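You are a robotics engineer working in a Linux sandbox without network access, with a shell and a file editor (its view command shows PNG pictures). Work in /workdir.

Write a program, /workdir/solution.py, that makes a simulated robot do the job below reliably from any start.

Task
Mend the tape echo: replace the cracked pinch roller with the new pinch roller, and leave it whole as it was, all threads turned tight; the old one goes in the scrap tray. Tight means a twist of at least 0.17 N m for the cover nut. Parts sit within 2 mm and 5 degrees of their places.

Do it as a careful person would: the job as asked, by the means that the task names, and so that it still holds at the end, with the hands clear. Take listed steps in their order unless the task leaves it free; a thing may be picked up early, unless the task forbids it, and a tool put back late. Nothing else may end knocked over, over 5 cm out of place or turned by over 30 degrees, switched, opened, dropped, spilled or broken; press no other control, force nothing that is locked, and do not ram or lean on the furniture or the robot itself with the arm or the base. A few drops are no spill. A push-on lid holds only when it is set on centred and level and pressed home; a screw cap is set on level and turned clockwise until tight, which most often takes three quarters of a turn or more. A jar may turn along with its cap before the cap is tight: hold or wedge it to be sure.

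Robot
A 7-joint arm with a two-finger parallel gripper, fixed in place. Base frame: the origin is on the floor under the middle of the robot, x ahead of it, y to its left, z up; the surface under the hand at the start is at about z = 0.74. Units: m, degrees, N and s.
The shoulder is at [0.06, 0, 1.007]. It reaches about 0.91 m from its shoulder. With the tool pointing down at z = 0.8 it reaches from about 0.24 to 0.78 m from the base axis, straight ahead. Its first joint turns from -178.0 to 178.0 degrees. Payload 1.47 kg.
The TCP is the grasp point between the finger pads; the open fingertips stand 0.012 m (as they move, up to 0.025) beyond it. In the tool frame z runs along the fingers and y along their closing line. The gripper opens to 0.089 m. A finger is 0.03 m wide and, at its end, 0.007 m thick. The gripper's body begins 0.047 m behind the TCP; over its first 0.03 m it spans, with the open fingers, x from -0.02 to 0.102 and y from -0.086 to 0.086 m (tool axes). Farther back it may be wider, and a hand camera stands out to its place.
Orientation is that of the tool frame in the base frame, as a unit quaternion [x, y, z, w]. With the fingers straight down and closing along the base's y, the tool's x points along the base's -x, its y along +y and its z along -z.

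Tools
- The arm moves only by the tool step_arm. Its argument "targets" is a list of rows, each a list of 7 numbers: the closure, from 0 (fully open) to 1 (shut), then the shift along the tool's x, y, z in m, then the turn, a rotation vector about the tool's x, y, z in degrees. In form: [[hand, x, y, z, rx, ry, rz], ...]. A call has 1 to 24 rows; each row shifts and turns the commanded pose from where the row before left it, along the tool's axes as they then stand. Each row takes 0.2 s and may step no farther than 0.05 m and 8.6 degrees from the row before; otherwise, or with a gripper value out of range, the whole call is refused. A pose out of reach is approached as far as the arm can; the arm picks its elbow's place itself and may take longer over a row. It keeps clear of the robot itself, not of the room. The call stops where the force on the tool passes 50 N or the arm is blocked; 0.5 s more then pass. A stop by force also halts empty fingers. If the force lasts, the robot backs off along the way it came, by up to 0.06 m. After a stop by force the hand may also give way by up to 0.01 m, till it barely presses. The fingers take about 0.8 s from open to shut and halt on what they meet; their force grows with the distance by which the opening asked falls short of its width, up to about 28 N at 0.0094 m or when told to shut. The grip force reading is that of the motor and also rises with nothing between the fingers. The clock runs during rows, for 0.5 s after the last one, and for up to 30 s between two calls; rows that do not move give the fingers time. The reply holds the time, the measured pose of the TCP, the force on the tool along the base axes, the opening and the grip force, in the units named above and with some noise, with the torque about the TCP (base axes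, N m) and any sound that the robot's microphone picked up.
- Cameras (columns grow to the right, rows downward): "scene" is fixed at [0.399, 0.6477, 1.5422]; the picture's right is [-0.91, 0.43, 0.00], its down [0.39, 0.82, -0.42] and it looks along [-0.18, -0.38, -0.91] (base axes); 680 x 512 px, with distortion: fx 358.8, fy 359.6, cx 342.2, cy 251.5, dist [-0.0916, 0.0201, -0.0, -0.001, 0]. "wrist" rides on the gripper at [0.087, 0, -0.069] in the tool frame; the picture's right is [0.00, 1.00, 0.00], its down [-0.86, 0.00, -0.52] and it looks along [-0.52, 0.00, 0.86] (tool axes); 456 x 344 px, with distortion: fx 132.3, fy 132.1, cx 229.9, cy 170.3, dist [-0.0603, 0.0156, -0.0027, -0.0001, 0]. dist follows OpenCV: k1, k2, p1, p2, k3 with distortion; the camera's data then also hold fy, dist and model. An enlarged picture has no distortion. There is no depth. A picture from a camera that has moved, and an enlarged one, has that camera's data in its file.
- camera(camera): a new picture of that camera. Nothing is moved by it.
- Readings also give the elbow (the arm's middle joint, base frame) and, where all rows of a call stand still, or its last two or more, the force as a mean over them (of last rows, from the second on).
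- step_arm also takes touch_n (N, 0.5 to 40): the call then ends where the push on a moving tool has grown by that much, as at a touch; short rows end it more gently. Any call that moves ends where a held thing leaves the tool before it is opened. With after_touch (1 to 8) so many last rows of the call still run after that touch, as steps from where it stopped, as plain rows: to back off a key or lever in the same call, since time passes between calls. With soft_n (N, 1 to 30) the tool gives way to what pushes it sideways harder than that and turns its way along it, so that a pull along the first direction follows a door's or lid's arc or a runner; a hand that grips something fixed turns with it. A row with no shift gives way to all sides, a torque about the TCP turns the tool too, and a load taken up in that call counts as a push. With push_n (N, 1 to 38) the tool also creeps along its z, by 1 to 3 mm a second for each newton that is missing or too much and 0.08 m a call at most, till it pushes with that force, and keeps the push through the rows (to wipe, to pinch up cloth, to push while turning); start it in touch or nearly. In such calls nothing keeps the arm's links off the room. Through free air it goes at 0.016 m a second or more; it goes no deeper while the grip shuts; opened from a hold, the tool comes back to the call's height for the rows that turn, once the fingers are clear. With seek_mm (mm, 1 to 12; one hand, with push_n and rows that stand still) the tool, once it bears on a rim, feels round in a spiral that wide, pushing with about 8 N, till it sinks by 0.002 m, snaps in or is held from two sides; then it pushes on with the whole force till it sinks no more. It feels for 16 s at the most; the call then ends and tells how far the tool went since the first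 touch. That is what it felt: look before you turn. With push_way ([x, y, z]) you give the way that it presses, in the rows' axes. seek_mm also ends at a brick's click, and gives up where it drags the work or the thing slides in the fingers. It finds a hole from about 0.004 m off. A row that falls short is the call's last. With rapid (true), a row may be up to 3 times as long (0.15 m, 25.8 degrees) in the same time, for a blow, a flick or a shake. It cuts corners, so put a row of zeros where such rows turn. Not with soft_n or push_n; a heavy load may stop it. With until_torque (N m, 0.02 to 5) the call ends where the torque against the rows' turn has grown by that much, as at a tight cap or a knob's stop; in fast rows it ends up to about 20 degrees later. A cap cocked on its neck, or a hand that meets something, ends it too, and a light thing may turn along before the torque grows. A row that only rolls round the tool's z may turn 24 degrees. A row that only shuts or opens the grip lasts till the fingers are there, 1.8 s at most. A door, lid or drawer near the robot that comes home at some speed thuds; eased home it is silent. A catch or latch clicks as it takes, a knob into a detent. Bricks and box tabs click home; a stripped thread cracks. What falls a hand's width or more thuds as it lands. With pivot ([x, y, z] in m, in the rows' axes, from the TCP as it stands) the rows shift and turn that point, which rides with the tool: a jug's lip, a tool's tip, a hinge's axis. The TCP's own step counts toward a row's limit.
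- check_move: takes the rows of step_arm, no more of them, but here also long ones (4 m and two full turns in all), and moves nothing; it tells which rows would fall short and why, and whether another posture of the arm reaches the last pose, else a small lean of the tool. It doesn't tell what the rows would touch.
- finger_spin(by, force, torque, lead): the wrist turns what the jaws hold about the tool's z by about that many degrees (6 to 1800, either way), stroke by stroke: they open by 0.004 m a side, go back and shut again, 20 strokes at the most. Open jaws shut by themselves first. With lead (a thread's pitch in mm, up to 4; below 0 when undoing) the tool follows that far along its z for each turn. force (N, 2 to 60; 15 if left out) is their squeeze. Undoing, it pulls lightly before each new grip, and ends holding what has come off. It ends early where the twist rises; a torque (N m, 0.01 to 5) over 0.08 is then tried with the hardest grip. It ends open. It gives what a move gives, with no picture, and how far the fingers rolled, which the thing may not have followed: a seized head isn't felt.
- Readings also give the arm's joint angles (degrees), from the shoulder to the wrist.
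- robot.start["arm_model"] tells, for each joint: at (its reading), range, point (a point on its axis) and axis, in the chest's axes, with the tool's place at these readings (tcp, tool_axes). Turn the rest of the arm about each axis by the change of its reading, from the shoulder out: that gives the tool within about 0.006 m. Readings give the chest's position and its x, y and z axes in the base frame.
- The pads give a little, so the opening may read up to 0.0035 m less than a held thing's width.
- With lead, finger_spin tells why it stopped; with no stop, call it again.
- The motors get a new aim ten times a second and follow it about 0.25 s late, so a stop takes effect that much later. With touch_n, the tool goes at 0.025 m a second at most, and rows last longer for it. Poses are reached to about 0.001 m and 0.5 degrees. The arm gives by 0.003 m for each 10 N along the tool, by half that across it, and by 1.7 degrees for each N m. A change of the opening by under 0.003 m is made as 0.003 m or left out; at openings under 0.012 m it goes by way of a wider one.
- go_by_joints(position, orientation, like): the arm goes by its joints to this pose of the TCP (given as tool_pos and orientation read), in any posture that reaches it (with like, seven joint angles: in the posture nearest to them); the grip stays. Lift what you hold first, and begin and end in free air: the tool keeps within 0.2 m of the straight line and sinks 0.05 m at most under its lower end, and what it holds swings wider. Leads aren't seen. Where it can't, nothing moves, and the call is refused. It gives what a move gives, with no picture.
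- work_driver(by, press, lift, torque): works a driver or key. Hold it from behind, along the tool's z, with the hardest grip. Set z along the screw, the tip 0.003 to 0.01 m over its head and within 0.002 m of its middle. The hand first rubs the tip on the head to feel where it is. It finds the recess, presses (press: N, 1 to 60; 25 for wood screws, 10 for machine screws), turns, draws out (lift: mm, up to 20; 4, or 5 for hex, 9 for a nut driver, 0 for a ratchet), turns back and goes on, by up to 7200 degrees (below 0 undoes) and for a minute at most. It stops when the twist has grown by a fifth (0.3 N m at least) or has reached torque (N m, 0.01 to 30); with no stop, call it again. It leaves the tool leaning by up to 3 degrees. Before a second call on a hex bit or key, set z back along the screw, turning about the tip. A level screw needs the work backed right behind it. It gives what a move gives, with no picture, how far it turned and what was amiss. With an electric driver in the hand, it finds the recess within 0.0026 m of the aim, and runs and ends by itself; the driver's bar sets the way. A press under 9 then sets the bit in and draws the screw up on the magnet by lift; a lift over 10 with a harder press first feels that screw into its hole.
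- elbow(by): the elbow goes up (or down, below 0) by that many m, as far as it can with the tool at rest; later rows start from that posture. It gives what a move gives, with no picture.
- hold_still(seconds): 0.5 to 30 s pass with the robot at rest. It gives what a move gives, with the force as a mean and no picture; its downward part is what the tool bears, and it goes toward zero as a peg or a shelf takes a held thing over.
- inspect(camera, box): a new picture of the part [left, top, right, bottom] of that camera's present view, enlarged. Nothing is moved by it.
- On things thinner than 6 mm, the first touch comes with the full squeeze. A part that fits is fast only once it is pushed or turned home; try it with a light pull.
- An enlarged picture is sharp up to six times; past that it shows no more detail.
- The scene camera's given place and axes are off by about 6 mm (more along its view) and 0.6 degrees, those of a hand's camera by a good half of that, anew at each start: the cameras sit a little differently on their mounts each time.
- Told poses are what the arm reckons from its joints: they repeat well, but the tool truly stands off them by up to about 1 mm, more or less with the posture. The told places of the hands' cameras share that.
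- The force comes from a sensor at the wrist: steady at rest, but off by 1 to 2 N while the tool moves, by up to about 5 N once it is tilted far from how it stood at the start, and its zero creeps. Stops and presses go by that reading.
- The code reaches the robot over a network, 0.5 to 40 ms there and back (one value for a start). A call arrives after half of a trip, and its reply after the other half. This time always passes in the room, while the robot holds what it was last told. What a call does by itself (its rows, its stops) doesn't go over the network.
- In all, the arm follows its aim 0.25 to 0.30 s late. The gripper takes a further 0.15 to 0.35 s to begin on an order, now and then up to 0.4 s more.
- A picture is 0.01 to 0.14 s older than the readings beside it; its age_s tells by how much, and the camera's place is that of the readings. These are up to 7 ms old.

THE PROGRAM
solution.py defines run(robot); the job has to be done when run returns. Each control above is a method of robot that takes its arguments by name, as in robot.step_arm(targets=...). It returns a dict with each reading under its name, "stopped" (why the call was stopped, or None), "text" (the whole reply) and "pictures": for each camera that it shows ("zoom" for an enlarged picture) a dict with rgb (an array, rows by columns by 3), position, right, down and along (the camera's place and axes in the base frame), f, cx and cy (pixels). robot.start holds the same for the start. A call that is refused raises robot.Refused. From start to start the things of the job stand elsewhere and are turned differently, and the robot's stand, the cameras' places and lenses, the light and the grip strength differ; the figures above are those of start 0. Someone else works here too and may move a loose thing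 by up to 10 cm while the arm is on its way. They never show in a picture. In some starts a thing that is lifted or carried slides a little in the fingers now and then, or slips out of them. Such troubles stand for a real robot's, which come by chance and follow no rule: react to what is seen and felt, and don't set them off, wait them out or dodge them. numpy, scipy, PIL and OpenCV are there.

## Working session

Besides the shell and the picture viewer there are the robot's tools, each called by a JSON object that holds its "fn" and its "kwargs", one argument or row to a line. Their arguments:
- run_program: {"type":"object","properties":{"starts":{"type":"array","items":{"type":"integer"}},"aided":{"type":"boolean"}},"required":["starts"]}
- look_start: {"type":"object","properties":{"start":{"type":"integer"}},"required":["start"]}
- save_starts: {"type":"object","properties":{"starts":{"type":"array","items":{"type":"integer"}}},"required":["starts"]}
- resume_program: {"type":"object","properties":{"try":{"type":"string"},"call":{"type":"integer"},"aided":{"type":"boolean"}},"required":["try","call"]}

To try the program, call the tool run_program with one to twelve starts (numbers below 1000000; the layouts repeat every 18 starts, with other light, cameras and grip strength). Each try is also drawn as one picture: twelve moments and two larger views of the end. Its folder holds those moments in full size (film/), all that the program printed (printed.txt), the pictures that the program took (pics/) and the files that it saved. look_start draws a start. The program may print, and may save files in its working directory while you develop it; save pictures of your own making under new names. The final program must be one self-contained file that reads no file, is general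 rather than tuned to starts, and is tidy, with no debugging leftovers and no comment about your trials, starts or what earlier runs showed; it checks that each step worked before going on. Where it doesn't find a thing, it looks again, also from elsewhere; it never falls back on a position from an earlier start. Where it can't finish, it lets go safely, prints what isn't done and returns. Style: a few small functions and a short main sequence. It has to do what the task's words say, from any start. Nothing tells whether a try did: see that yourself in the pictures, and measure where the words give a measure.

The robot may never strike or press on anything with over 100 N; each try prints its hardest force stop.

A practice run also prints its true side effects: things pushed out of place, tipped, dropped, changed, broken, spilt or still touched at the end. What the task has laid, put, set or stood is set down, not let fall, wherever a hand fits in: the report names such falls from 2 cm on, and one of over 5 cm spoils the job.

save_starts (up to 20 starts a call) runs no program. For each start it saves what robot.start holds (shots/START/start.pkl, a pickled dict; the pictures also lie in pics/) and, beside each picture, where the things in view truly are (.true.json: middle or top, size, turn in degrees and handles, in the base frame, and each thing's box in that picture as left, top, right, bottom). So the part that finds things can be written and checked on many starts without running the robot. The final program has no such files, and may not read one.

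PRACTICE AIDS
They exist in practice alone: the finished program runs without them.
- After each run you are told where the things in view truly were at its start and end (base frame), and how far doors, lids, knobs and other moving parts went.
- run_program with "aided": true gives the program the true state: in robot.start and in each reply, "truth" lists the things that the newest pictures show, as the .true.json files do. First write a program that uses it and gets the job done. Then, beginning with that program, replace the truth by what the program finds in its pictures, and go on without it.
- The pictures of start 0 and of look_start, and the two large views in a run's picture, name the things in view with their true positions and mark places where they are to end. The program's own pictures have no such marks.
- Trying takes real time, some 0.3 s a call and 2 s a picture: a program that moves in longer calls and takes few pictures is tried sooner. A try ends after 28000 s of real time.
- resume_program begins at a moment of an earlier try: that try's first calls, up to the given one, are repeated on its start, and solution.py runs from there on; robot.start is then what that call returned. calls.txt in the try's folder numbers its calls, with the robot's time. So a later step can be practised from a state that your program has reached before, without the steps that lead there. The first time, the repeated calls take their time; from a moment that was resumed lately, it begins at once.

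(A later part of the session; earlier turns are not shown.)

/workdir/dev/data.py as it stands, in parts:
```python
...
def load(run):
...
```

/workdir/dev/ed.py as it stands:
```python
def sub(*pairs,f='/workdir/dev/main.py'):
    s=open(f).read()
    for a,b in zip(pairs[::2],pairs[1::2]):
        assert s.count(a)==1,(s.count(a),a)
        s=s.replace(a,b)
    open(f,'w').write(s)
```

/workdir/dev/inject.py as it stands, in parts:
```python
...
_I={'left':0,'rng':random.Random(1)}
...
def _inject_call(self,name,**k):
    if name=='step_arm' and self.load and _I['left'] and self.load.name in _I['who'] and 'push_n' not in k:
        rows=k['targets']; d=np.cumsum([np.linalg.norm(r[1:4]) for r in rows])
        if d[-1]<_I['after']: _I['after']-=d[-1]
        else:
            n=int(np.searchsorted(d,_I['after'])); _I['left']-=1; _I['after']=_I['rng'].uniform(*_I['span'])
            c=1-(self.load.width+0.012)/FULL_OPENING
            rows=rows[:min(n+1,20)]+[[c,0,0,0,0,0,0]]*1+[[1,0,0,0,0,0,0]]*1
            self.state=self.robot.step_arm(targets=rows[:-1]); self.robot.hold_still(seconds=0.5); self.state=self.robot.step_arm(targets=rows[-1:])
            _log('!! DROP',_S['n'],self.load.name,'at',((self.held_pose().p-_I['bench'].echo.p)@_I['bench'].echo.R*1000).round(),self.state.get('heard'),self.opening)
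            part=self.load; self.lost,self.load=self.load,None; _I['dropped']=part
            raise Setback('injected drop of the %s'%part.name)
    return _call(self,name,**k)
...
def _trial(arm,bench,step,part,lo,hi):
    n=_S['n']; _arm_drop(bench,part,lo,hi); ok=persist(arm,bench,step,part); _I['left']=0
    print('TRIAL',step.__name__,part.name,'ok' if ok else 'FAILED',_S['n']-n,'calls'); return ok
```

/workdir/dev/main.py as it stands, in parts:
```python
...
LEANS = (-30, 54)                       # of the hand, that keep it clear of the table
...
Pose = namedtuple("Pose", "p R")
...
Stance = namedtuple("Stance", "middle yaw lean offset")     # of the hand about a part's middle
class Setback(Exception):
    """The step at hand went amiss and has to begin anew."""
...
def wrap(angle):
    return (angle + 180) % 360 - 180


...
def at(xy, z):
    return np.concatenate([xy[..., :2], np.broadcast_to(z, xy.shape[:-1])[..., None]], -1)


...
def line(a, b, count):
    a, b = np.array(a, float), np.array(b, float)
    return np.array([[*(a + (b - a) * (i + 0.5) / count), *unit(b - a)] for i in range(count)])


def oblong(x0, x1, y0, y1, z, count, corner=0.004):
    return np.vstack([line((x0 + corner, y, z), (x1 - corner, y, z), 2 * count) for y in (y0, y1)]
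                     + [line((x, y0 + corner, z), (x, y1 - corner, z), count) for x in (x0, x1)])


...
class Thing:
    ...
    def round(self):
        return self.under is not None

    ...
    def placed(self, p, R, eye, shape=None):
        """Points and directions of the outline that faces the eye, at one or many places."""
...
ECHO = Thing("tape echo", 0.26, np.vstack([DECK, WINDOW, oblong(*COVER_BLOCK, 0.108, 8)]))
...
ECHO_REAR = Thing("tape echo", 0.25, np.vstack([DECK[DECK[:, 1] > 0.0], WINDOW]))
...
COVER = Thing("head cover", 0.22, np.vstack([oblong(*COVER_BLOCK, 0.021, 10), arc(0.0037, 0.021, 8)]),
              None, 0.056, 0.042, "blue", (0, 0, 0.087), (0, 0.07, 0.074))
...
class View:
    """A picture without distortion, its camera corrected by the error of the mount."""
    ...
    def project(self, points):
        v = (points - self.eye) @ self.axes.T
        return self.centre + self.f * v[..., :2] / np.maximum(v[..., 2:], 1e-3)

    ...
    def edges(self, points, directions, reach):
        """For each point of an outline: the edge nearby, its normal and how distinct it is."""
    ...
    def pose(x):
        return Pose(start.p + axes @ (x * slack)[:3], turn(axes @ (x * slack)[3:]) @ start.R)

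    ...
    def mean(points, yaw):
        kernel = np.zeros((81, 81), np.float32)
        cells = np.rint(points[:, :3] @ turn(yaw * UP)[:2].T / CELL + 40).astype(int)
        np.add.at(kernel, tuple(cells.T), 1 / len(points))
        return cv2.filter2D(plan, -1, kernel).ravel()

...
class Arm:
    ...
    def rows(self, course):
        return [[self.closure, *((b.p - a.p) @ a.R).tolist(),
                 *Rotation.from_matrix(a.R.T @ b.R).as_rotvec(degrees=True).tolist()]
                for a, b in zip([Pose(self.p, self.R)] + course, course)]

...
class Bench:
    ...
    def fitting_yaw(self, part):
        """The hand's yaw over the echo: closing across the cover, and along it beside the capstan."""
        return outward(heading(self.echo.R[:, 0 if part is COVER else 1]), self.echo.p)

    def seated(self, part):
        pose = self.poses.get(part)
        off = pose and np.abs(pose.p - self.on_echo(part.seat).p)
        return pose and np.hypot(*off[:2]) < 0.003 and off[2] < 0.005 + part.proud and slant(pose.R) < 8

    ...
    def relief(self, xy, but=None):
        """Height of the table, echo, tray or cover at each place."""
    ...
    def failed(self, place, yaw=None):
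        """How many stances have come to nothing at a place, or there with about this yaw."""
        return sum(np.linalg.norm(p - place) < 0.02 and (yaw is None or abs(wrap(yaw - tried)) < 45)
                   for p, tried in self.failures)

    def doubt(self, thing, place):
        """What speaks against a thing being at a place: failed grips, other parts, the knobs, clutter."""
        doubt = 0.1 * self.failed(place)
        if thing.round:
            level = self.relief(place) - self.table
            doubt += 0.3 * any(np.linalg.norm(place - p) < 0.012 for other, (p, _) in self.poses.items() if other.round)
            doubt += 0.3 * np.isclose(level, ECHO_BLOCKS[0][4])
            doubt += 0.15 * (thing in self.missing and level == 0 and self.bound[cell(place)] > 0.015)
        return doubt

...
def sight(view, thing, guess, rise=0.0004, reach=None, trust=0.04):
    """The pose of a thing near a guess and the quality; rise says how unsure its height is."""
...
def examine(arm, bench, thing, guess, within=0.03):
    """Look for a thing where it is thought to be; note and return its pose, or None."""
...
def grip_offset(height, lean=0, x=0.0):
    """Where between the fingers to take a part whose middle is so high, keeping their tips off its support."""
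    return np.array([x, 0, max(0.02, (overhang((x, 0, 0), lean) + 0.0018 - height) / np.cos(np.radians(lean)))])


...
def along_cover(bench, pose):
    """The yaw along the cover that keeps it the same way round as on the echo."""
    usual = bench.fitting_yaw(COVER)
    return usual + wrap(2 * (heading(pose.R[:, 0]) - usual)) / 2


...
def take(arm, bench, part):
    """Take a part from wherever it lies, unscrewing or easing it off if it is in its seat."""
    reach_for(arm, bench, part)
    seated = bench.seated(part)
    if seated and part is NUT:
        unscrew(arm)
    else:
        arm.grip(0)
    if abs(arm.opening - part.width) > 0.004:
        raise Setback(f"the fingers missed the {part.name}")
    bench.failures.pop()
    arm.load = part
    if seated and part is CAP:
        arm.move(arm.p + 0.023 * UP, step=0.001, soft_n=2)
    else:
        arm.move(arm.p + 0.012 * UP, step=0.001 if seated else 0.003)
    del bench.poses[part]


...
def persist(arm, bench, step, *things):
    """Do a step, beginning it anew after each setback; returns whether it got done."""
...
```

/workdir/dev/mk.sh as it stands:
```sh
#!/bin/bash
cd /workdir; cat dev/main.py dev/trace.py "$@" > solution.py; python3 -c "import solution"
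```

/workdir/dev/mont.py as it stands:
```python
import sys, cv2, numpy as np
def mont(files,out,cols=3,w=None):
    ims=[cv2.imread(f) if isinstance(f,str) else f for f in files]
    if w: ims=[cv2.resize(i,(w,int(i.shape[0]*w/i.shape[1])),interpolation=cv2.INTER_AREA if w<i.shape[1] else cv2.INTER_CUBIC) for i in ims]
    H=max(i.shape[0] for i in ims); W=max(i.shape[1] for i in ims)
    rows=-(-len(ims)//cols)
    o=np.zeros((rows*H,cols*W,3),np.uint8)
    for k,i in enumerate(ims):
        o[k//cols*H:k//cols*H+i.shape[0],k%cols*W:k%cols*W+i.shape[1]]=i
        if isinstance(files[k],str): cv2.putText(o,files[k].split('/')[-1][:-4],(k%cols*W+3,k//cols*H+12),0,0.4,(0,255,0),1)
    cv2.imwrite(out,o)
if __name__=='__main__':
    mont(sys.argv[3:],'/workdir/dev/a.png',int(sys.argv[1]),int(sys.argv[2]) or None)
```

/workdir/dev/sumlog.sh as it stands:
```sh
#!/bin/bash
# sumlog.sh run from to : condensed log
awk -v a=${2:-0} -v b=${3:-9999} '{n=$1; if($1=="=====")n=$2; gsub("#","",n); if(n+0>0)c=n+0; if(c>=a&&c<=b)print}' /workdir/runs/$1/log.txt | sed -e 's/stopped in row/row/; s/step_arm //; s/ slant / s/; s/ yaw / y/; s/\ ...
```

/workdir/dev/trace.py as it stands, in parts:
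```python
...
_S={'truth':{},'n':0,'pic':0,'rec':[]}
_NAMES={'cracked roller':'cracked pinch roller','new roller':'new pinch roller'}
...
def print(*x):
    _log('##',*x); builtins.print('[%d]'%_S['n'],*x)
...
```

```bash
cd /workdir/dev; cat > v6.py <<'EOF'
import glob,pickle,numpy as np,cv2
import main as M, rp
from mont import mont
ims=[]
for r,n0 in (('026_start11',90),('026_start15',288)):
    r='/workdir/runs/'+r; rec=pickle.load(open(r+'/rec.pkl','rb'))
    for n,name,p,R,q,eye,axes,f,c,truth in rec:
        if n==n0:
            v=M.View(rp.pic(r,n),np.zeros(6)); v.eye,v.axes=eye,axes
            im=cv2.resize(v.rgb[:,:,::-1].astype('u1'),None,fx=2,fy=2,interpolation=cv2.INTER_CUBIC)
            for u in v.project(M.ECHO_REAR.placed(p,R,eye)[0]): cv2.circle(im,tuple(int(round(x*2+0.5)) for x in u),1,(0,255,0),-1)
            ims.append(im[:420])
cv2.imwrite('a.png',np.vstack(ims))
EOF
python3 v6.py
```

```text
(no output)
```

View /workdir/dev/a.png

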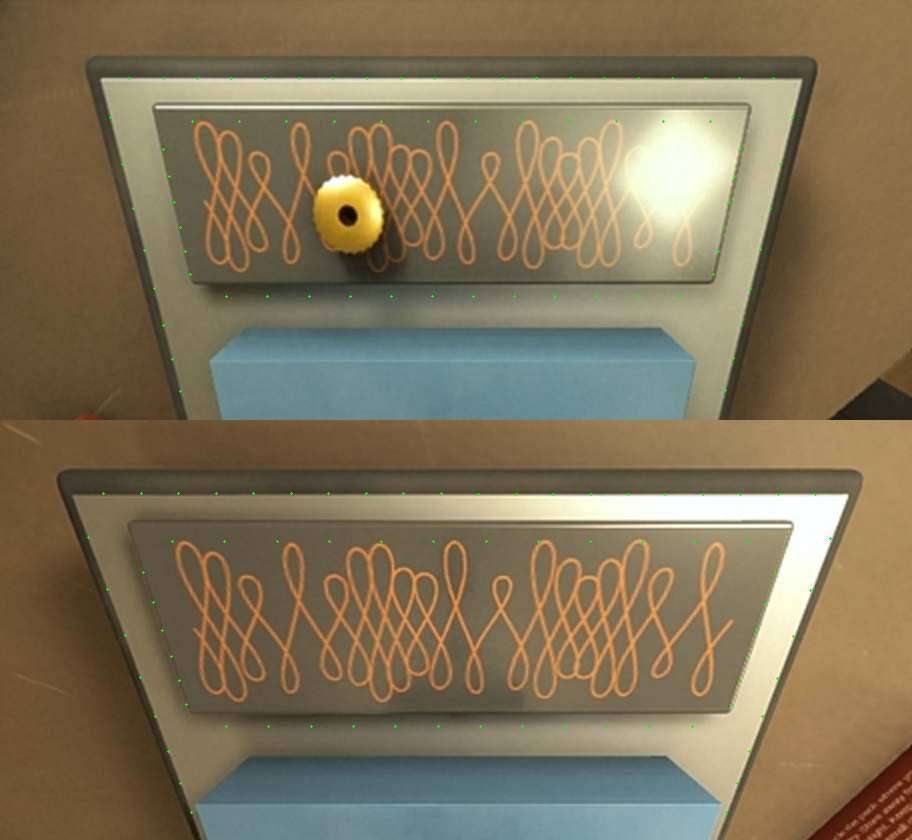

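```bash
cd /workdir/dev; cat > v7.py <<'EOF'
import glob,pickle,numpy as np,sys,collections,time
import main as M, rp
E={'wfront':(M.line((-.09,.0485,.074),(.09,.0485,.074),20),1),'wrear':(M.line((-.09,.105,.074),(.09,.105,.074),20),1),'drear':(M.line((-.11,.1123,.0655),(.11,.1123,.0655),20),1),
 'wl':(M.line((-.0987,.055,.074),(-.0987,.1,.074),10),0),'wr':(M.line((.0987,.055,.074),(.0987,.1,.074),10),0),'dl':(M.line((-.118,.0,.0655),(-.118,.1,.0655),10),0),'dr':(M.line((.118,.0,.0655),(.118,.1,.0655),10),0)}
res=collections.defaultdict(list)
for r in sorted(glob.glob('../runs/026*')):
    rec=[x for x in pickle.load(open(r+'/rec.pkl','rb')) if x[1]=='tape echo' and x[0]>45]; r=r.replace('..','/workdir')
    def V(x):
        v=M.View(rp.pic(r,x[0]),np.zeros(6)); v.eye,v.axes=x[5],x[6]; return v
    op=[x for x in rec if x[9]['head cover']['centre'][2]>0.83 and x[5][2]>1.02]
    for x in rec:
        if x[9]['head cover']['centre'][2]<0.83:
            o=min(op,key=lambda y:abs(y[0]-x[0])); pose,_=M.sight(V(o),M.ECHO_FRONT,M.Pose(M.at(o[2],x[2][2]),o[3])); v=V(x)
            for k,(sh,ax) in E.items():
                P,D=M.ECHO.placed(*pose,None,sh); uv,nrm,w=v.edges(P,D,5)
                d=((uv-v.project(P))*nrm).sum(1); g=((v.project(P+0.001*pose.R[:,ax])-v.project(P))*nrm).sum(1)
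                res[k,bool(x[5][2]>1.02)].append(np.median(d/g))
for k,v in sorted(res.items()): print(k,np.mean(v).round(2),np.std(v).round(2),np.round([min(v),max(v)],1))
EOF
python3 v7.py
```

```text
('dl', False) -0.18 0.26 [-0.5  0.4]
('dl', True) -0.02 0.22 [-0.7  0.3]
('dr', False) 0.22 0.22 [-0.1  0.7]
('dr', True) 0.21 0.22 [-0.1  0.7]
('drear', False) -0.33 0.23 [-0.7  0. ]
('drear', True) -0.15 0.29 [-0.7  0.5]
('wfront', False) -0.13 0.23 [-0.5  0.2]
('wfront', True) 0.01 0.3 [-0.6  0.6]
('wl', False) -0.17 0.45 [-0.7  0.7]
('wl', True) -0.16 0.53 [-1.   0.8]
('wr', False) 0.45 0.38 [-0.   1.3]
('wr', True) 0.62 0.41 [-0.3  1.2]
('wrear', False) -0.15 0.28 [-0.5  0.4]
('wrear', True) -0.06 0.41 [-1.1  0.5]
```

```bash
cd /workdir/dev; python3 - <<'EOF'
from ed import sub
sub("WINDOW = oblong(-0.0987, 0.0987, 0.043, 0.0998, 0.074, 6)","WINDOW = oblong(-0.099, 0.099, 0.0485, 0.105, 0.074, 6)",
"(-0.099, 0.099, 0.042, 0.099, 0.074),","(-0.099, 0.099, 0.047, 0.105, 0.074),",
"(0, 0, 0.087), (0, 0.07, 0.074))","(0, 0, 0.087), (0, 0.076, 0.074))",
"(-0.035, 0.07, 0.074)","(-0.035, 0.076, 0.074)",
"(0.05, 0.07, 0.116)","(0.05, 0.076, 0.116)",
"if quality > 0.6 else None","if quality > 0.7 else None",
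'''def gap_for(part):
    return part.width + (0.016 if part.round else 0.019)
''','''def gap_for(part):
    return part.width + (0.016 if part.round else 0.026)
''',
'''    for lean in {float(np.clip(hold.tilt, *LEANS)), *range(LEANS[0], LEANS[1] + 1, 12)} if part.round else {0}:
        inclination = abs(wrap(lean - hold.tilt)) * part.round
''','''    for lean in [np.clip(hold.tilt, *LEANS), *(range(LEANS[0], LEANS[1] + 1, 12) if part.round else ())]:
        inclination = abs(wrap(lean - hold.tilt))
''',
'''    if not part.round or bench.seated(part):
        yaw = bench.fitting_yaw(part) if part.round else along_cover(bench, bench.poses[part])
        return [(Stance(middle, yaw, 0, grip_offset(part.height / 2)), 0)]
''','''    if part is COVER:           # beside its middle if the stud is in the way there
        aside = (0,) if bench.seated(part) else (0, -0.03, 0.03)
        yaw = along_cover(bench, bench.poses[part])
        return [(Stance(middle, yaw, 0, grip_offset(part.height / 2, 0, x)), -600 * abs(x)) for x in aside]
    if bench.seated(part):
        return [(Stance(middle, bench.fitting_yaw(part), 0, grip_offset(part.height / 2)), 0)]
''',
'''    if abs(arm.opening - part.width) > 0.004:
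        raise''','''    if not -0.004 < arm.opening - part.width < (0.004 if part.round else 0.018):
        raise''',
'''    return quality > 0.35
''','''    return quality > 0.35 and arm.opening < part.width + 0.003
''',
'''    """See how the part sits in the fingers; keeps what was thought if it is not made out."""''',
'''    """See how the part sits in the fingers; returns whether it was made out, and lies flat against them."""''',
'''    if not examine(arm, bench, part, bench.poses[part]):
        raise Setback(f"the {part.name} is not seen where it was set")''',
'''    if not examine(arm, bench, part, bench.poses[part], 0.008):
        raise Setback(f"the {part.name} is not seen where it was set")''')
EOF
cat >> inject.py <<'EOF'
def _truth(part): 
    t=_S['truth'][_NAMES.get(part.name,part.name)]; b=_I['bench']; return ((t['centre']-b.echo.p)@b.echo.R*1000).round(),t['tilt']
_take=take
def take(arm,bench,part):
    try: _take(arm,bench,part)
    finally:
        if _I.get('dropped') is part and not arm.lost and _I.get('lay'): print('  had lain',*_I.pop('lay')); _I['dropped']=None
_grips=grips
def grips(bench,part):
    if _I.get('dropped') is part and 'lay' not in _I: _I['lay']=_truth(part)
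    return _grips(bench,part)
EOF
cat > x3.py <<'EOF'
def experiment(arm,bench):
    for a,b in ((0.075,0.055),(0.09,0.07),(0.105,0.085),(0.12,0.1),(0.135,0.115)):
        if not _trial(arm,bench,lay_aside,COVER,a,a): break
        if not _trial(arm,bench,put_back,COVER,b,b): break
    persist(arm,bench,stand_clear)
EOF
python3 - <<'EOF'
from ed import sub
sub("            rows=rows[:min(n+1,20)]+","            f=1-(d[n]-_I['after0'])/max(np.linalg.norm(rows[n][1:4]),1e-6); rows=list(rows); rows[n]=[rows[n][0]]+[f*x for x in rows[n][1:]]\n            rows=rows[:min(n+1,22)]+",
"n=int(np.searchsorted(d,_I['after'])); ","n=int(np.searchsorted(d,_I['after'])); _I['after0']=_I['after']; ",f='/workdir/dev/inject.py')
EOF
python3 mkres.py 026_start13 87 inject.py x3.py
```

```text
(no output)
```

{"fn": "resume_program", "kwargs": {
  "try": "026_start13",
  "call": 87,
  "aided": true
}}

```text
start 13: the program ran to its end; ended at 528 s after 198 calls; force stops 0; side effects: none; picture: runs/028_start13/film.png
truly, at the start (base frame, m): tape echo middle [0.447, 0.119, 0.8], turned -97.0 degrees; new pinch roller middle [0.513, 0.474, 0.747], turned 156.0 degrees; head cover middle [0.412, 0.123, 0.827], turned -97.0 degrees; cover nut middle [0.412, 0.123, 0.855], turned -97.0 degrees; scrap tray top [0.35, 0.387, 0.744], turned -141.0 degrees; scrap tray middle [0.35, 0.387, 0.753], turned -141.0 degrees
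truly, at the end (base frame, m): tape echo middle [0.447, 0.119, 0.8], turned -97.0 degrees; new pinch roller middle [0.513, 0.474, 0.747], turned 156.0 degrees; head cover middle [0.465, 0.114, 0.835], turned -97.0 degrees; roller cap middle [0.4, 0.074, 0.836], turned -97.0 degrees; cover nut middle [0.507, 0.143, 0.825], turned -112.0 degrees; cracked pinch roller middle [0.4, 0.074, 0.823], turned -97.0 degrees; scrap tray top [0.35, 0.387, 0.744], turned -141.0 degrees; tape echo time knob middle [0.359, 0.13, 0.778], turned to 135.0 degrees (shut 0.0, open 270.0); tape echo repeat knob middle [0.353, 0.088, 0.778], turned to 135.0 degrees (shut 0.0, open 270.0); tape echo mix knob middle [0.348, 0.047, 0.778], turned to 135.0 degrees (shut 0.0, open 270.0); memory stick pack middle [0.47, -0.065, 0.748], turned -6.0 degrees; badge tin middle [0.37, -0.065, 0.749], turned -78.0 degrees; cased cassette middle [0.6, -0.079, 0.775], turned 0.0 degrees; tape echo leaflet middle [0.708, 0.27, 0.873], turned -93.0 degrees; blue card box left side middle [0.483, -0.151, 0.741], turned to 0.0 degrees (shut 90.0, open 0.0); blue card box left front ear middle [0.382, -0.151, 0.741], turned to -0.0 degrees (shut 90.0, open 0.0)
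truly, parts that move: tape echo time knob turns from 0 (shut) to 270 (open) degrees: 135 at the start, 135 to 135 on the way, 135 at the end; tape echo repeat knob turns from 0 (shut) to 270 (open) degrees: 135 at the start, 135 to 135 on the way, 135 at the end; tape echo mix knob turns from 0 (shut) to 270 (open) degrees: 135 at the start, 135 to 135 on the way, 135 at the end; blue card box left side turns from 90 (shut) to 0 (open) degrees: 0 at the start, 0 to 0 on the way, 0 at the end; blue card box left front ear turns from 90 (shut) to 0 (open) degrees: -0 at the start, -0 to -0 on the way, -0 at the end; blue card box left lid wing turns from 90 (shut) to 0 (open) degrees: 0 at the start, 0 to 0 on the way, 0 at the end; blue card box left back ear turns from 90 (shut) to 0 (open) degrees: 0 at the start, 0 to 0 on the way, 0 at the end
[110] Setback: injected drop of the head cover
[138]   had lain [ -2.  11. 100.] 17
[148] TRIAL lay_aside head cover ok 59 calls
[167] Setback: injected drop of the head cover
[193]   had lain [ 3. 54. 95.] 0
[193] Setback: something is in the hand's way
[208] Setback: something is in the hand's way
[223] Setback: something is in the hand's way
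[238] Setback: something is in the hand's way
[253] Setback: something is in the hand's way
[268] Setback: something is in the hand's way
[283] Setback: something is in the hand's way
[283] TRIAL put_back head cover FAILED 135 calls
```

```bash
cd /workdir; dev/sumlog.sh 028_start13 110 208 150; cd dev;  python3 rp.py 028_start13 3 456 $(awk '/head cover q/{n=substr($1,2)+0; if(n>160&&n<200)print n}' ../runs/028_start13/log.txt | tail -3)
```

```text
 #114 head cover q 0.95 [0.4221 0.1255 0.8405] s17 y66.6 err [0.1 0.5 0.5] tilt 17 M 0.83 D 0.00
 #115 head cover q 0.36 [0.6807 -0.1694 0.842 ] s19 y91.7 err [258.7 -294.4 2. ] tilt 17 M 0.00 D 0.00
 #116 head cover q 0.46 [0.3947 0.0872 0.7738] s37 y67.0 err [-27.3 -37.8 -66.2] tilt 17 M 0.39 D 0.00
 #117 head cover q 0.40 [0.3557 -0.2317 0.7604] s0 y90.2 err [-66.3 -356.7 -79.6] tilt 17 M 0.00 D 0.00
 #119 head cover q 0.95 [0.4222 0.1254 0.8408] s18 y66.5 err [0.2 0.4 0.8] tilt 17 M 0.80 D 0.00
 #122 head cover q 0.88 [0.422 0.1253 0.8409] s17 y66.4 err [0. 0.3 0.9] tilt 17 M 0.76 D 0.00
 123 pin_down head cover [0.4222 0.1254 0.8377] err [0.2 0.4 -2.3] tilt 17 M 0.78
 #126 tape echo q 0.46 [0.4114 0.1241 0.7403] s0 y-97.0 
 #126 tape echo q 0.84 [0.4112 0.124 0.7404] s0 y-97.0 
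 #128 head cover q 0.97 [0.4215 0.1258 0.8406] s18 y66.6 err [-0.5 0.8 0.6] tilt 17 M 0.85 
 130 best_stance head cover at [0.4203 0.1261 0.8377] rel -47 lean 0 x -0.030 [1, 1, 0, 0, 0, 0]
 #134 head cover q 0.97 [0.4222 0.1252 0.8406] s17 y66.5 err [0.2 0.2 0.6] tilt 17 M 0.89 
## had lain [-2. 11. 100.] 17
 #139 head cover q 0.63 [0.4223 0.1218 0.8489] s1 y66.2 err [1.3 -3.2 -2.1] tilt 16 hold [-30. 1.1 20.6] tilt -1.5 kept 0.62 slid 0.63
 141 best_stance head cover at [0.4867 0.1148 0.8353] rel -68 lean -1 x -0.030 [65, 1, 0, 0, 0, 0]
 #143 head cover q 0.65 [0.4867 0.1179 0.8657] s1 y83.2 err [2.7 -0.1 -2.3] tilt 16 hold [-27.3 1. 20.9] tilt -2.0 kept 0.61 slid 0.65
 145 {'touch_n': 2.5} t 365.6 [0.4894, 0.1426, 0.8606] F [0.0, -0.3, 0.1] w 0.0619 gf 24.8 row 9: touch 
 #148 head cover q 0.93 [0.4831 0.1161 0.8355] s0 y82.9 err [0.1 0.1 0.5] tilt 0 M 0.86 
## TRIAL lay_aside head cover ok 59 calls
===== 148 put_back head cover t 368.8
 #151 tape echo q 0.96 [0.4114 0.124 0.7403] s0 y-97.1 
 #151 tape echo q 0.60 [0.411 0.1239 0.7403] s0 y-97.1 
 #153 head cover q 0.95 [0.4827 0.116 0.8351] s0 y82.9 err [-0.3 0. 0.1] tilt 0 M 0.77 
 155 best_stance head cover at [0.4827 0.116 0.8353] rel -68 lean 0 x 0.000 [7, 3, 0, 0, 0, 0]
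 #159 head cover q 0.91 [0.4828 0.1157 0.8353] s0 y82.9 err [-0.2 -0.3 0.3] tilt 0 M 0.84 
 #164 head cover q 0.68 [0.4829 0.1151 0.8473] s0 y82.9 err [-0.1 -0.9 0.3] tilt 0 hold [-0.2 0.2 20.2] tilt -0.2 kept 0.66 slid 0.68
 166 hold_still {'seconds': 0.5} t 390.8 [0.4621, 0.1178, 0.8928] F [0.2, -0.5, 0.2] w 0.0684 gf 0.0 [19.3, -3.9, -2.8, 134.4, -0.5, 49.6, -66.1]
!! DROP 167 head cover at [ 0. 51. 132.] None 0.0
## Setback: injected drop of the head cover
 #171 head cover q 0.83 [0.4648 0.1144 0.8348] s1 y83.1 err [-0.2 0.4 -0.2] tilt 0 M 0.71 D 0.00
 #172 head cover q 0.43 [0.7005 -0.1518 0.8459] s21 y90.2 err [235.5 -265.8 10.9] tilt 0 M 0.00 D 0.00
 #173 head cover q 0.78 [0.409 0.1099 0.778 ] s33 y82.8 err [-56. -4.1 -57. ] tilt 0 M 0.00 D 0.00
 #174 head cover q 0.41 [0.3594 -0.2325 0.7604] s0 y90.2 err [-105.6 -346.5 -74.6] tilt 0 M 0.00 D 0.00
 #176 head cover q 0.80 [0.4646 0.1142 0.8351] s0 y82.9 err [-0.4 0.2 0.1] tilt 0 M 0.64 D 0.00
 #179 head cover q 0.88 [0.4651 0.114 0.8352] s0 y83.0 err [0.1 0. 0.2] tilt 0 M 0.71 D 0.00
 180 pin_down head cover [0.465 0.1141 0.8354] err [-0. 0.1 0.4] tilt 0 M 0.67
 #183 tape echo q 0.89 [0.4117 0.124 0.7403] s0 y-97.0 
 #183 tape echo q 0.66 [0.4114 0.124 0.7404] s0 y-97.1 
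 #185 head cover q 0.86 [0.4671 0.1112 0.8416] s0 y83.0 err [2.1 -2.8 6.6] tilt 0 M 0.77 
 187 best_stance head cover at [0.4671 0.1112 0.8416] rel -68 lean 0 x 0.000 [7, 0, 0, 0, 0, 0]
 #191 head cover q 0.92 [0.4649 0.1142 0.8356] s0 y82.9 err [-0.1 0.2 0.6] tilt 0 M 0.82 
 193 {'touch_n': 5} t 423.1 [0.4655, 0.1135, 0.8681] F [-0.1, -0.6, 1.5] w 0.0821 gf 1.0 row 3: touch 
## had lain [3. 54. 95.] 0
## Setback: something is in the hand's way
 #198 tape echo q 0.89 [0.4116 0.124 0.7404] s0 y-97.0 
 #198 tape echo q 0.67 [0.4113 0.1241 0.7405] s0 y-97.1 
 #200 head cover q 0.85 [0.4652 0.1144 0.8355] s0 y82.8 err [0.2 0.4 0.5] tilt 0 M 0.75 
 202 best_stance head cover at [0.4652 0.1144 0.8356] rel -67 lean 0 x 0.000 [15, 15, 0, 0, 0, 0]
 #206 head cover q 0.90 [0.4652 0.1144 0.8354] s0 y82.9 err [0.2 0.4 0.4] tilt 0 M 0.83 
 208 {'touch_n': 5} t 439.9 [0.4654, 0.1147, 0.8678] F [0.4, -0.4, 1.4] w 0.0821 gf 0.2 row 3: touch 
## Setback: something is in the hand's way
```

View /workdir/dev/a.png

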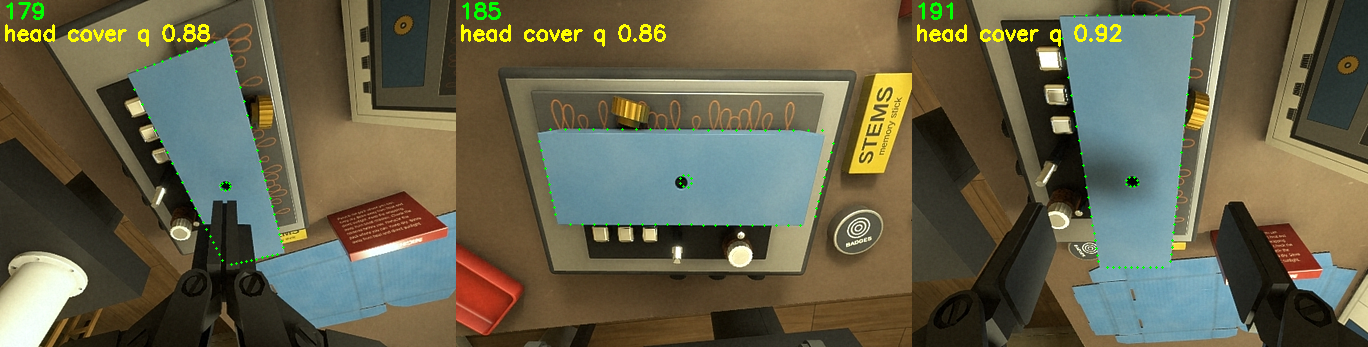

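```bash
cd /workdir/dev; python3 - <<'EOF'
from ed import sub
sub('''    def failed(self, place, yaw=None):
        """How many stances have come to nothing at a place, or there with about this yaw."""
        return sum(np.linalg.norm(p - place) < 0.02 and (yaw is None or abs(wrap(yaw - tried)) < 45)
                   for p, tried in self.failures)
''','''    def failed(self, place, like=None):
        """How many stances have come to nothing at a place; or how many of them were like this one."""
        return sum(np.linalg.norm(tried.middle - place) < 0.02 for tried in self.failures
                   if not like or abs(wrap(tried.yaw - like.yaw)) < 45 and abs(tried.offset - like.offset)[0] < 0.02)
''',
"bench.failed(stance.middle, stance.yaw)","bench.failed(stance.middle, stance)",
"bench.failures.append((stance.middle, stance.yaw))","bench.failures.append(stance)",
"# place and yaw of each stance that came to nothing","# stances that came to nothing")
EOF
python3 mkres.py 026_start13 87 inject.py x3.py
```

```text
(no output)
```

{"fn": "resume_program", "kwargs": {
  "try": "026_start13",
  "call": 87,
  "aided": true
}}

```text
start 13: the program ran to its end; ended at 1688 s after 1073 calls; force stops 0; side effects: none; picture: runs/029_start13/film.png
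truly, at the start (base frame, m): tape echo middle [0.447, 0.119, 0.8], turned -97.0 degrees; new pinch roller middle [0.513, 0.474, 0.747], turned 156.0 degrees; head cover middle [0.412, 0.123, 0.827], turned -97.0 degrees; cover nut middle [0.412, 0.123, 0.855], turned -97.0 degrees; scrap tray top [0.35, 0.387, 0.744], turned -141.0 degrees; scrap tray middle [0.35, 0.387, 0.753], turned -141.0 degrees
truly, at the end (base frame, m): tape echo middle [0.447, 0.119, 0.8], turned -97.0 degrees; new pinch roller middle [0.513, 0.474, 0.747], turned 156.0 degrees; head cover middle [0.477, 0.118, 0.835], turned -93.0 degrees; roller cap middle [0.4, 0.074, 0.836], turned -97.0 degrees; cracked pinch roller middle [0.399, 0.074, 0.823], turned -96.0 degrees; scrap tray top [0.35, 0.387, 0.744], turned -141.0 degrees; tape echo time knob middle [0.359, 0.13, 0.778], turned to 135.0 degrees (shut 0.0, open 270.0); tape echo repeat knob middle [0.353, 0.088, 0.778], turned to 135.0 degrees (shut 0.0, open 270.0); tape echo mix knob middle [0.348, 0.047, 0.778], turned to 135.0 degrees (shut 0.0, open 270.0); memory stick pack middle [0.47, -0.065, 0.748], turned -6.0 degrees; cased cassette middle [0.6, -0.079, 0.775], turned 0.0 degrees; badge tin middle [0.37, -0.065, 0.749], turned -78.0 degrees; tape echo leaflet middle [0.708, 0.27, 0.873], turned -93.0 degrees; blue card box left side middle [0.483, -0.151, 0.741], turned to 0.0 degrees (shut 90.0, open 0.0); blue card box left front ear middle [0.382, -0.151, 0.741], turned to -0.0 degrees (shut 90.0, open 0.0); scrap tray middle [0.35, 0.387, 0.753], turned -141.0 degrees
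truly, parts that move: tape echo time knob turns from 0 (shut) to 270 (open) degrees: 135 at the start, 135 to 135 on the way, 135 at the end; tape echo repeat knob turns from 0 (shut) to 270 (open) degrees: 135 at the start, 135 to 135 on the way, 135 at the end; tape echo mix knob turns from 0 (shut) to 270 (open) degrees: 135 at the start, 135 to 135 on the way, 135 at the end; blue card box left side turns from 90 (shut) to 0 (open) degrees: 0 at the start, 0 to 0 on the way, 0 at the end; blue card box left front ear turns from 90 (shut) to 0 (open) degrees: -0 at the start, -0 to -0 on the way, -0 at the end; blue card box left lid wing turns from 90 (shut) to 0 (open) degrees: 0 at the start, 0 to 0 on the way, 0 at the end; blue card box left back ear turns from 90 (shut) to 0 (open) degrees: 0 at the start, 0 to 0 on the way, 0 at the end; blue card box front wall turns from 90 (shut) to 0 (open) degrees: -0 at the start, -0 to -0 on the way, -0 at the end
[110] Setback: injected drop of the head cover
[138]   had lain [-12.  16.  97.] 21
[148] TRIAL lay_aside head cover ok 59 calls
[172] Setback: injected drop of the head cover
[201]   had lain [ 2. 76. 95.] 0
[215] TRIAL put_back head cover ok 67 calls
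[236] Setback: injected drop of the head cover
[264]   had lain [ 9. 14. 97.] 22
[274] TRIAL lay_aside head cover ok 59 calls
[298] Setback: injected drop of the head cover
[388] Setback: the head cover is not to be seen
[478] Setback: the head cover is not to be seen
[571]   had lain [ 1. 76. 95.] 0
[584] TRIAL put_back head cover ok 310 calls
[605] Setback: injected drop of the head cover
[677] Setback: the head cover is not to be seen
[751] Setback: the head cover is not to be seen
[829] Setback: the head cover is not to be seen
[912] Setback: the head cover is not to be seen
[998] Setback: the head cover is not to be seen
[1078] Setback: the head cover is not to be seen
[1158] Setback: the head cover is not to be seen
[1158] TRIAL lay_aside head cover FAILED 574 calls
```

```bash
cd /workdir; grep DROP runs/029_start13/log.txt; dev/sumlog.sh 029_start13 299 325 130 | grep -v hold_still;  dev/sumlog.sh 029_start13 606 630 130; cd dev;  python3 rp.py 029_start13 3 456 $(awk '/head cover q/{n=substr($1,2)+0; if(n>298&&n<320)print n}' ../runs/029_start13/log.txt | head -3) $(awk '/head cover q/{n=substr($1,2)+0; if(n>605)print n}' ../runs/029_start13/log.txt | head -3)
```

```text
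!! DROP 110 head cover at [  0.   9. 154.] None 0.0
!! DROP 172 head cover at [ -1.  76. 110.] None 0.0564
!! DROP 236 head cover at [  1.  24. 153.] None 0.0
!! DROP 298 head cover at [-0. 76. 91.] None 0.056
!! DROP 605 head cover at [ -1.  39. 154.] None 0.0
 #303 head cover q 0.85 [0.4871 0.1146 0.8348] s0 y83.0 err [0.1 0.6 -0.2] tilt 0 M 0.67 D 0.40
 #304 head cover q 0.37 [0.7014 -0.1729 0.8429] s20 y91.2 err [214.4 -286.9 7.9] tilt 0 M 0.00 D 0.00
 #305 head cover q 0.52 [0.4866 0.0718 0.7619] s0 y82.9 err [-0.4 -42.2 -73.1] tilt 0 M 0.34 D 0.00
 #306 head cover q 0.54 [0.4966 0.1523 0.7611] s0 y83.0 err [ 9.6 38.3 -73.9] tilt 0 M 0.37 D 0.00
 #308 head cover q 0.72 [0.5166 0.1528 0.7632] s38 y83.1 err [29.6 38.8 -71.8] tilt 0 M 0.36 D 0.00
 #311 head cover q 0.60 [0.5186 0.1421 0.7775] s39 y83.0 err [31.6 28.1 -57.5] tilt 0 M 0.40 D 0.00
 312 pin_down head cover [0.5215 0.1473 0.789 ] err [34.5 33.3 -46. ] tilt 0 M 0.23
 #315 head cover q 0.76 [0.4885 0.1148 0.8384] s4 y83.0 err [1.5 0.8 3.4] tilt 0 M 0.60 D 0.40
 #316 head cover q 0.29 [0.6513 -0.1503 0.8289] s1 y92.0 err [164.3 -264.3 -6.1] tilt 0 M 0.00 D 0.00
 #317 head cover q 0.49 [0.4915 0.0709 0.7618] s0 y82.9 err [ 4.5 -43.1 -73.2] tilt 0 M 0.39 D 0.00
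 #318 head cover q 0.52 [0.5016 0.1513 0.7612] s0 y82.9 err [14.6 37.3 -73.8] tilt 0 M 0.41 D 0.00
 #320 head cover q 0.72 [0.5174 0.155 0.7724] s35 y83.1 err [30.4 41. -62.6] tilt 0 M 0.37 D 0.00
 #323 head cover q 0.59 [0.5209 0.1418 0.7855] s42 y83.1 err [33.9 27.8 -49.5] tilt 0 M 0.35 D 0.00
 324 pin_down head cover [0.5238 0.1484 0.7989] err [36.8 34.4 -36.1] tilt 0 M 0.21
 #609 head cover q 0.85 [0.4773 0.1178 0.8344] s0 y87.0 err [0.3 -0.2 -0.6] tilt 0 M 0.67 D 0.50
 #610 head cover q 0.40 [0.6975 -0.1383 0.845 ] s20 y90.4 err [220.5 -256.3 10. ] tilt 0 M 0.00 D 0.00
 #611 head cover q 0.54 [0.4995 0.1487 0.7732] s2 y82.9 err [22.5 30.7 -61.8] tilt 0 M 0.36 D 0.00
 #612 head cover q 0.45 [0.3689 -0.214 0.7759] s3 y89.8 err [-108.1 -332. -59.1] tilt 0 M 0.00 D 0.00
 #614 head cover q 0.59 [0.4973 0.16 0.7711] s0 y82.9 err [20.3 42. -63.9] tilt 0 M 0.36 D 0.00
 #617 head cover q 0.58 [0.4995 0.1446 0.7722] s0 y82.9 err [22.5 26.6 -62.8] tilt 0 M 0.00 D 0.00
 617 pin_down head cover [0.4995 0.1446 0.7722] err [22.5 26.6 -62.8] tilt 0 M 0.00
 #620 head cover q 0.95 [0.4772 0.1181 0.8342] s0 y86.9 err [0.2 0.1 -0.8] tilt 0 M 0.76 D 0.50
 #621 head cover q 0.34 [0.6513 -0.1493 0.8289] s4 y93.9 err [174.3 -267.3 -6.1] tilt 0 M 0.00 D 0.00
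 #622 head cover q 0.52 [0.4916 0.0704 0.7611] s0 y82.9 err [14.6 -47.6 -73.9] tilt 0 M 0.32 D 0.00
 #623 head cover q 0.51 [0.4906 0.1349 0.7614] s0 y82.8 err [13.6 16.9 -73.6] tilt 0 M 0.27 D 0.00
 #625 head cover q 0.65 [0.4963 0.0757 0.7614] s22 y83.7 err [19.3 -42.3 -73.6] tilt 0 M 0.00 D 0.00
 625 pin_down head cover [0.4963 0.0757 0.7614] err [19.3 -42.3 -73.6] tilt 0 M 0.00
 #627 head cover q 0.71 [0.4936 0.1389 0.7588] s44 y87.4 err [16.6 20.9 -76.2] tilt 0 M 0.47 D 0.00
 #630 head cover q 0.58 [0.5003 0.1473 0.7578] s0 y82.9 err [23.3 29.3 -77.2] tilt 0 M 0.00 D 0.00
 630 pin_down head cover [0.5003 0.1473 0.7578] err [23.3 29.3 -77.2] tilt 0 M 0.00
```

View /workdir/dev/a.png

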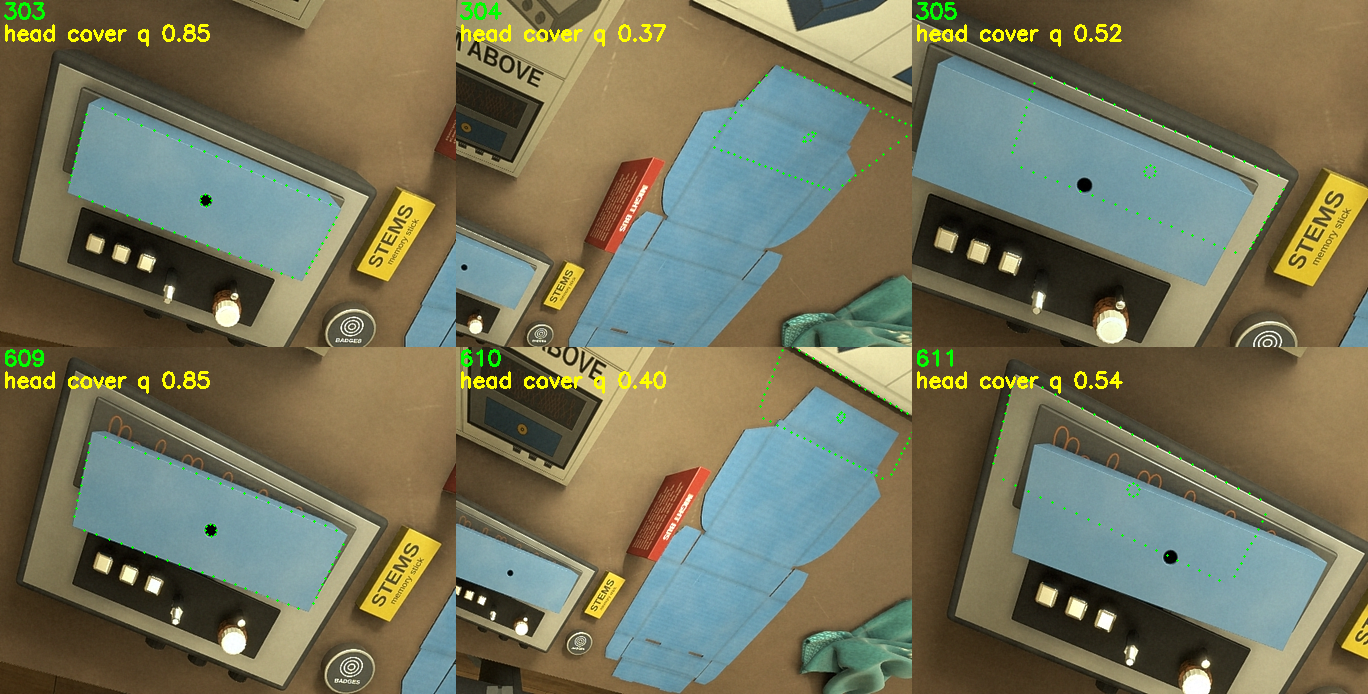

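```bash
cd /workdir/dev; python3 - <<'EOF'
from ed import sub
s=open('main.py').read().replace('bench.failures.pop()','bench.failures.clear()'); open('main.py','w').write(s)
sub('''        """What speaks against a thing being at a place: failed grips, other parts, the knobs, clutter."""
        doubt = 0.1 * self.failed(place)
        if thing.round:
            level = self.relief(place) - self.table
''','''        """What speaks against a thing being at a place: failed grips, the echo, other parts, knobs, clutter."""
        level = self.relief(place) - self.table
        doubt = 0.1 * self.failed(place) + 0.5 * (place[2] - self.table < level - 0.04)
        if thing.round:
''')
EOF
cat > x3.py <<'EOF'
def experiment(arm,bench):
    for a,b in ((0.1,0.065),(0.072,0.08),(0.085,0.095),(0.11,0.11),(0.078,0.13)):
        if not _trial(arm,bench,lay_aside,COVER,a,a): break
        if not _trial(arm,bench,put_back,COVER,b,b): break
    persist(arm,bench,stand_clear)
EOF
grep ===== ../runs/026_start16/log.txt | awk '{printf "%s %s %s|",$2,$3,$5}'; python3 mkres.py 026_start16 87 inject.py x3.py
```

```text
0 get_bearings 0.0|15 calibrate 21.3|31 find tray|41 find roller|59 lay_aside nut|87 lay_aside cover|112 lay_aside cap|137 scrap roller|167 put_back roller|199 press_on cap|241 put_back cover|271 screw_on nut|309 stand_clear 784.1|
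```

{"fn": "resume_program", "kwargs": {
  "try": "026_start16",
  "call": 87,
  "aided": true
}}

```text
start 16: the program ran to its end; ended at 803 s after 400 calls; force stops 0; side effects: none; picture: runs/030_start16/film.png
truly, at the start (base frame, m): tape echo middle [0.436, 0.308, 0.8], turned -56.0 degrees; new pinch roller middle [0.343, 0.622, 0.747], turned -119.0 degrees; head cover middle [0.406, 0.288, 0.827], turned -56.0 degrees; cover nut middle [0.406, 0.288, 0.855], turned -56.0 degrees; scrap tray top [0.467, 0.527, 0.744], turned 117.0 degrees; tape echo time knob middle [0.362, 0.258, 0.778], turned to 135.0 degrees (shut 0.0, open 270.0); tape echo repeat knob middle [0.385, 0.223, 0.778], turned to 135.0 degrees (shut 0.0, open 270.0)
truly, at the end (base frame, m): tape echo middle [0.436, 0.308, 0.8], turned -56.0 degrees; new pinch roller middle [0.343, 0.622, 0.747], turned -119.0 degrees; head cover middle [0.435, 0.307, 0.84], turned -56.0 degrees; roller cap middle [0.43, 0.243, 0.836], turned -56.0 degrees; cover nut middle [0.454, 0.361, 0.824], turned -45.0 degrees; cracked pinch roller middle [0.43, 0.243, 0.823], turned -56.0 degrees; scrap tray top [0.467, 0.527, 0.744], turned 117.0 degrees; tape echo time knob middle [0.362, 0.258, 0.778], turned to 135.0 degrees (shut 0.0, open 270.0); tape echo repeat knob middle [0.385, 0.223, 0.778], turned to 135.0 degrees (shut 0.0, open 270.0); tape echo mix knob middle [0.409, 0.188, 0.778], turned to 135.0 degrees (shut 0.0, open 270.0); scrap tray middle [0.467, 0.527, 0.753], turned 117.0 degrees; badge tin middle [0.555, 0.11, 0.749], turned -33.0 degrees; memory stick pack middle [0.626, 0.18, 0.748], turned 39.0 degrees; cased cassette middle [0.727, 0.263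, 0.775], turned 45.0 degrees; blue card box left front ear middle [0.624, 0.057, 0.741], turned to -0.0 degrees (shut 90.0, open 0.0); blue card box left side middle [0.696, 0.129, 0.741], turned to 0.0 degrees (shut 90.0, open 0.0)
truly, parts that move: tape echo time knob turns from 0 (shut) to 270 (open) degrees: 135 at the start, 135 to 135 on the way, 135 at the end; tape echo repeat knob turns from 0 (shut) to 270 (open) degrees: 135 at the start, 135 to 135 on the way, 135 at the end; tape echo mix knob turns from 0 (shut) to 270 (open) degrees: 135 at the start, 135 to 135 on the way, 135 at the end; blue card box left front ear turns from 90 (shut) to 0 (open) degrees: -0 at the start, -0 to -0 on the way, -0 at the end; blue card box left side turns from 90 (shut) to 0 (open) degrees: 0 at the start, 0 to 0 on the way, 0 at the end; blue card box left back ear turns from 90 (shut) to 0 (open) degrees: 0 at the start, 0 to 0 on the way, 0 at the end; blue card box front wall turns from 90 (shut) to 0 (open) degrees: -0 at the start, -0 to -0 on the way, -0 at the end; blue card box wall top turns from 90 (shut) to 0 (open) degrees: -0 at the start, -0 to -0 on the way, -0 at the end
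[110] Setback: injected drop of the head cover
[176]   had lain [ -4.  53. 107.] 8
[186] Setback: the head cover is not seen where it was set
[213] TRIAL lay_aside head cover ok 124 calls
[232] Setback: injected drop of the head cover
[260]   had lain [ 0. 45. 97.] 25
[296] TRIAL put_back head cover ok 83 calls
[317] Setback: injected drop of the head cover
[345]   had lain [ -1.  -0. 103.] 19
[355] TRIAL lay_aside head cover ok 59 calls
[374] Setback: injected drop of the head cover
[398]   had lain [  1.  36. 100.] 69
[398] Setback: the head cover does not lie as it did
[414] Setback: the fingers missed the head cover
[427] Setback: the head cover does not lie as it did
[440] Setback: the head cover does not lie as it did
[456] Setback: the fingers missed the head cover
[472] Setback: the fingers missed the head cover
[485] Setback: the head cover does not lie as it did
[485] TRIAL put_back head cover FAILED 130 calls
```

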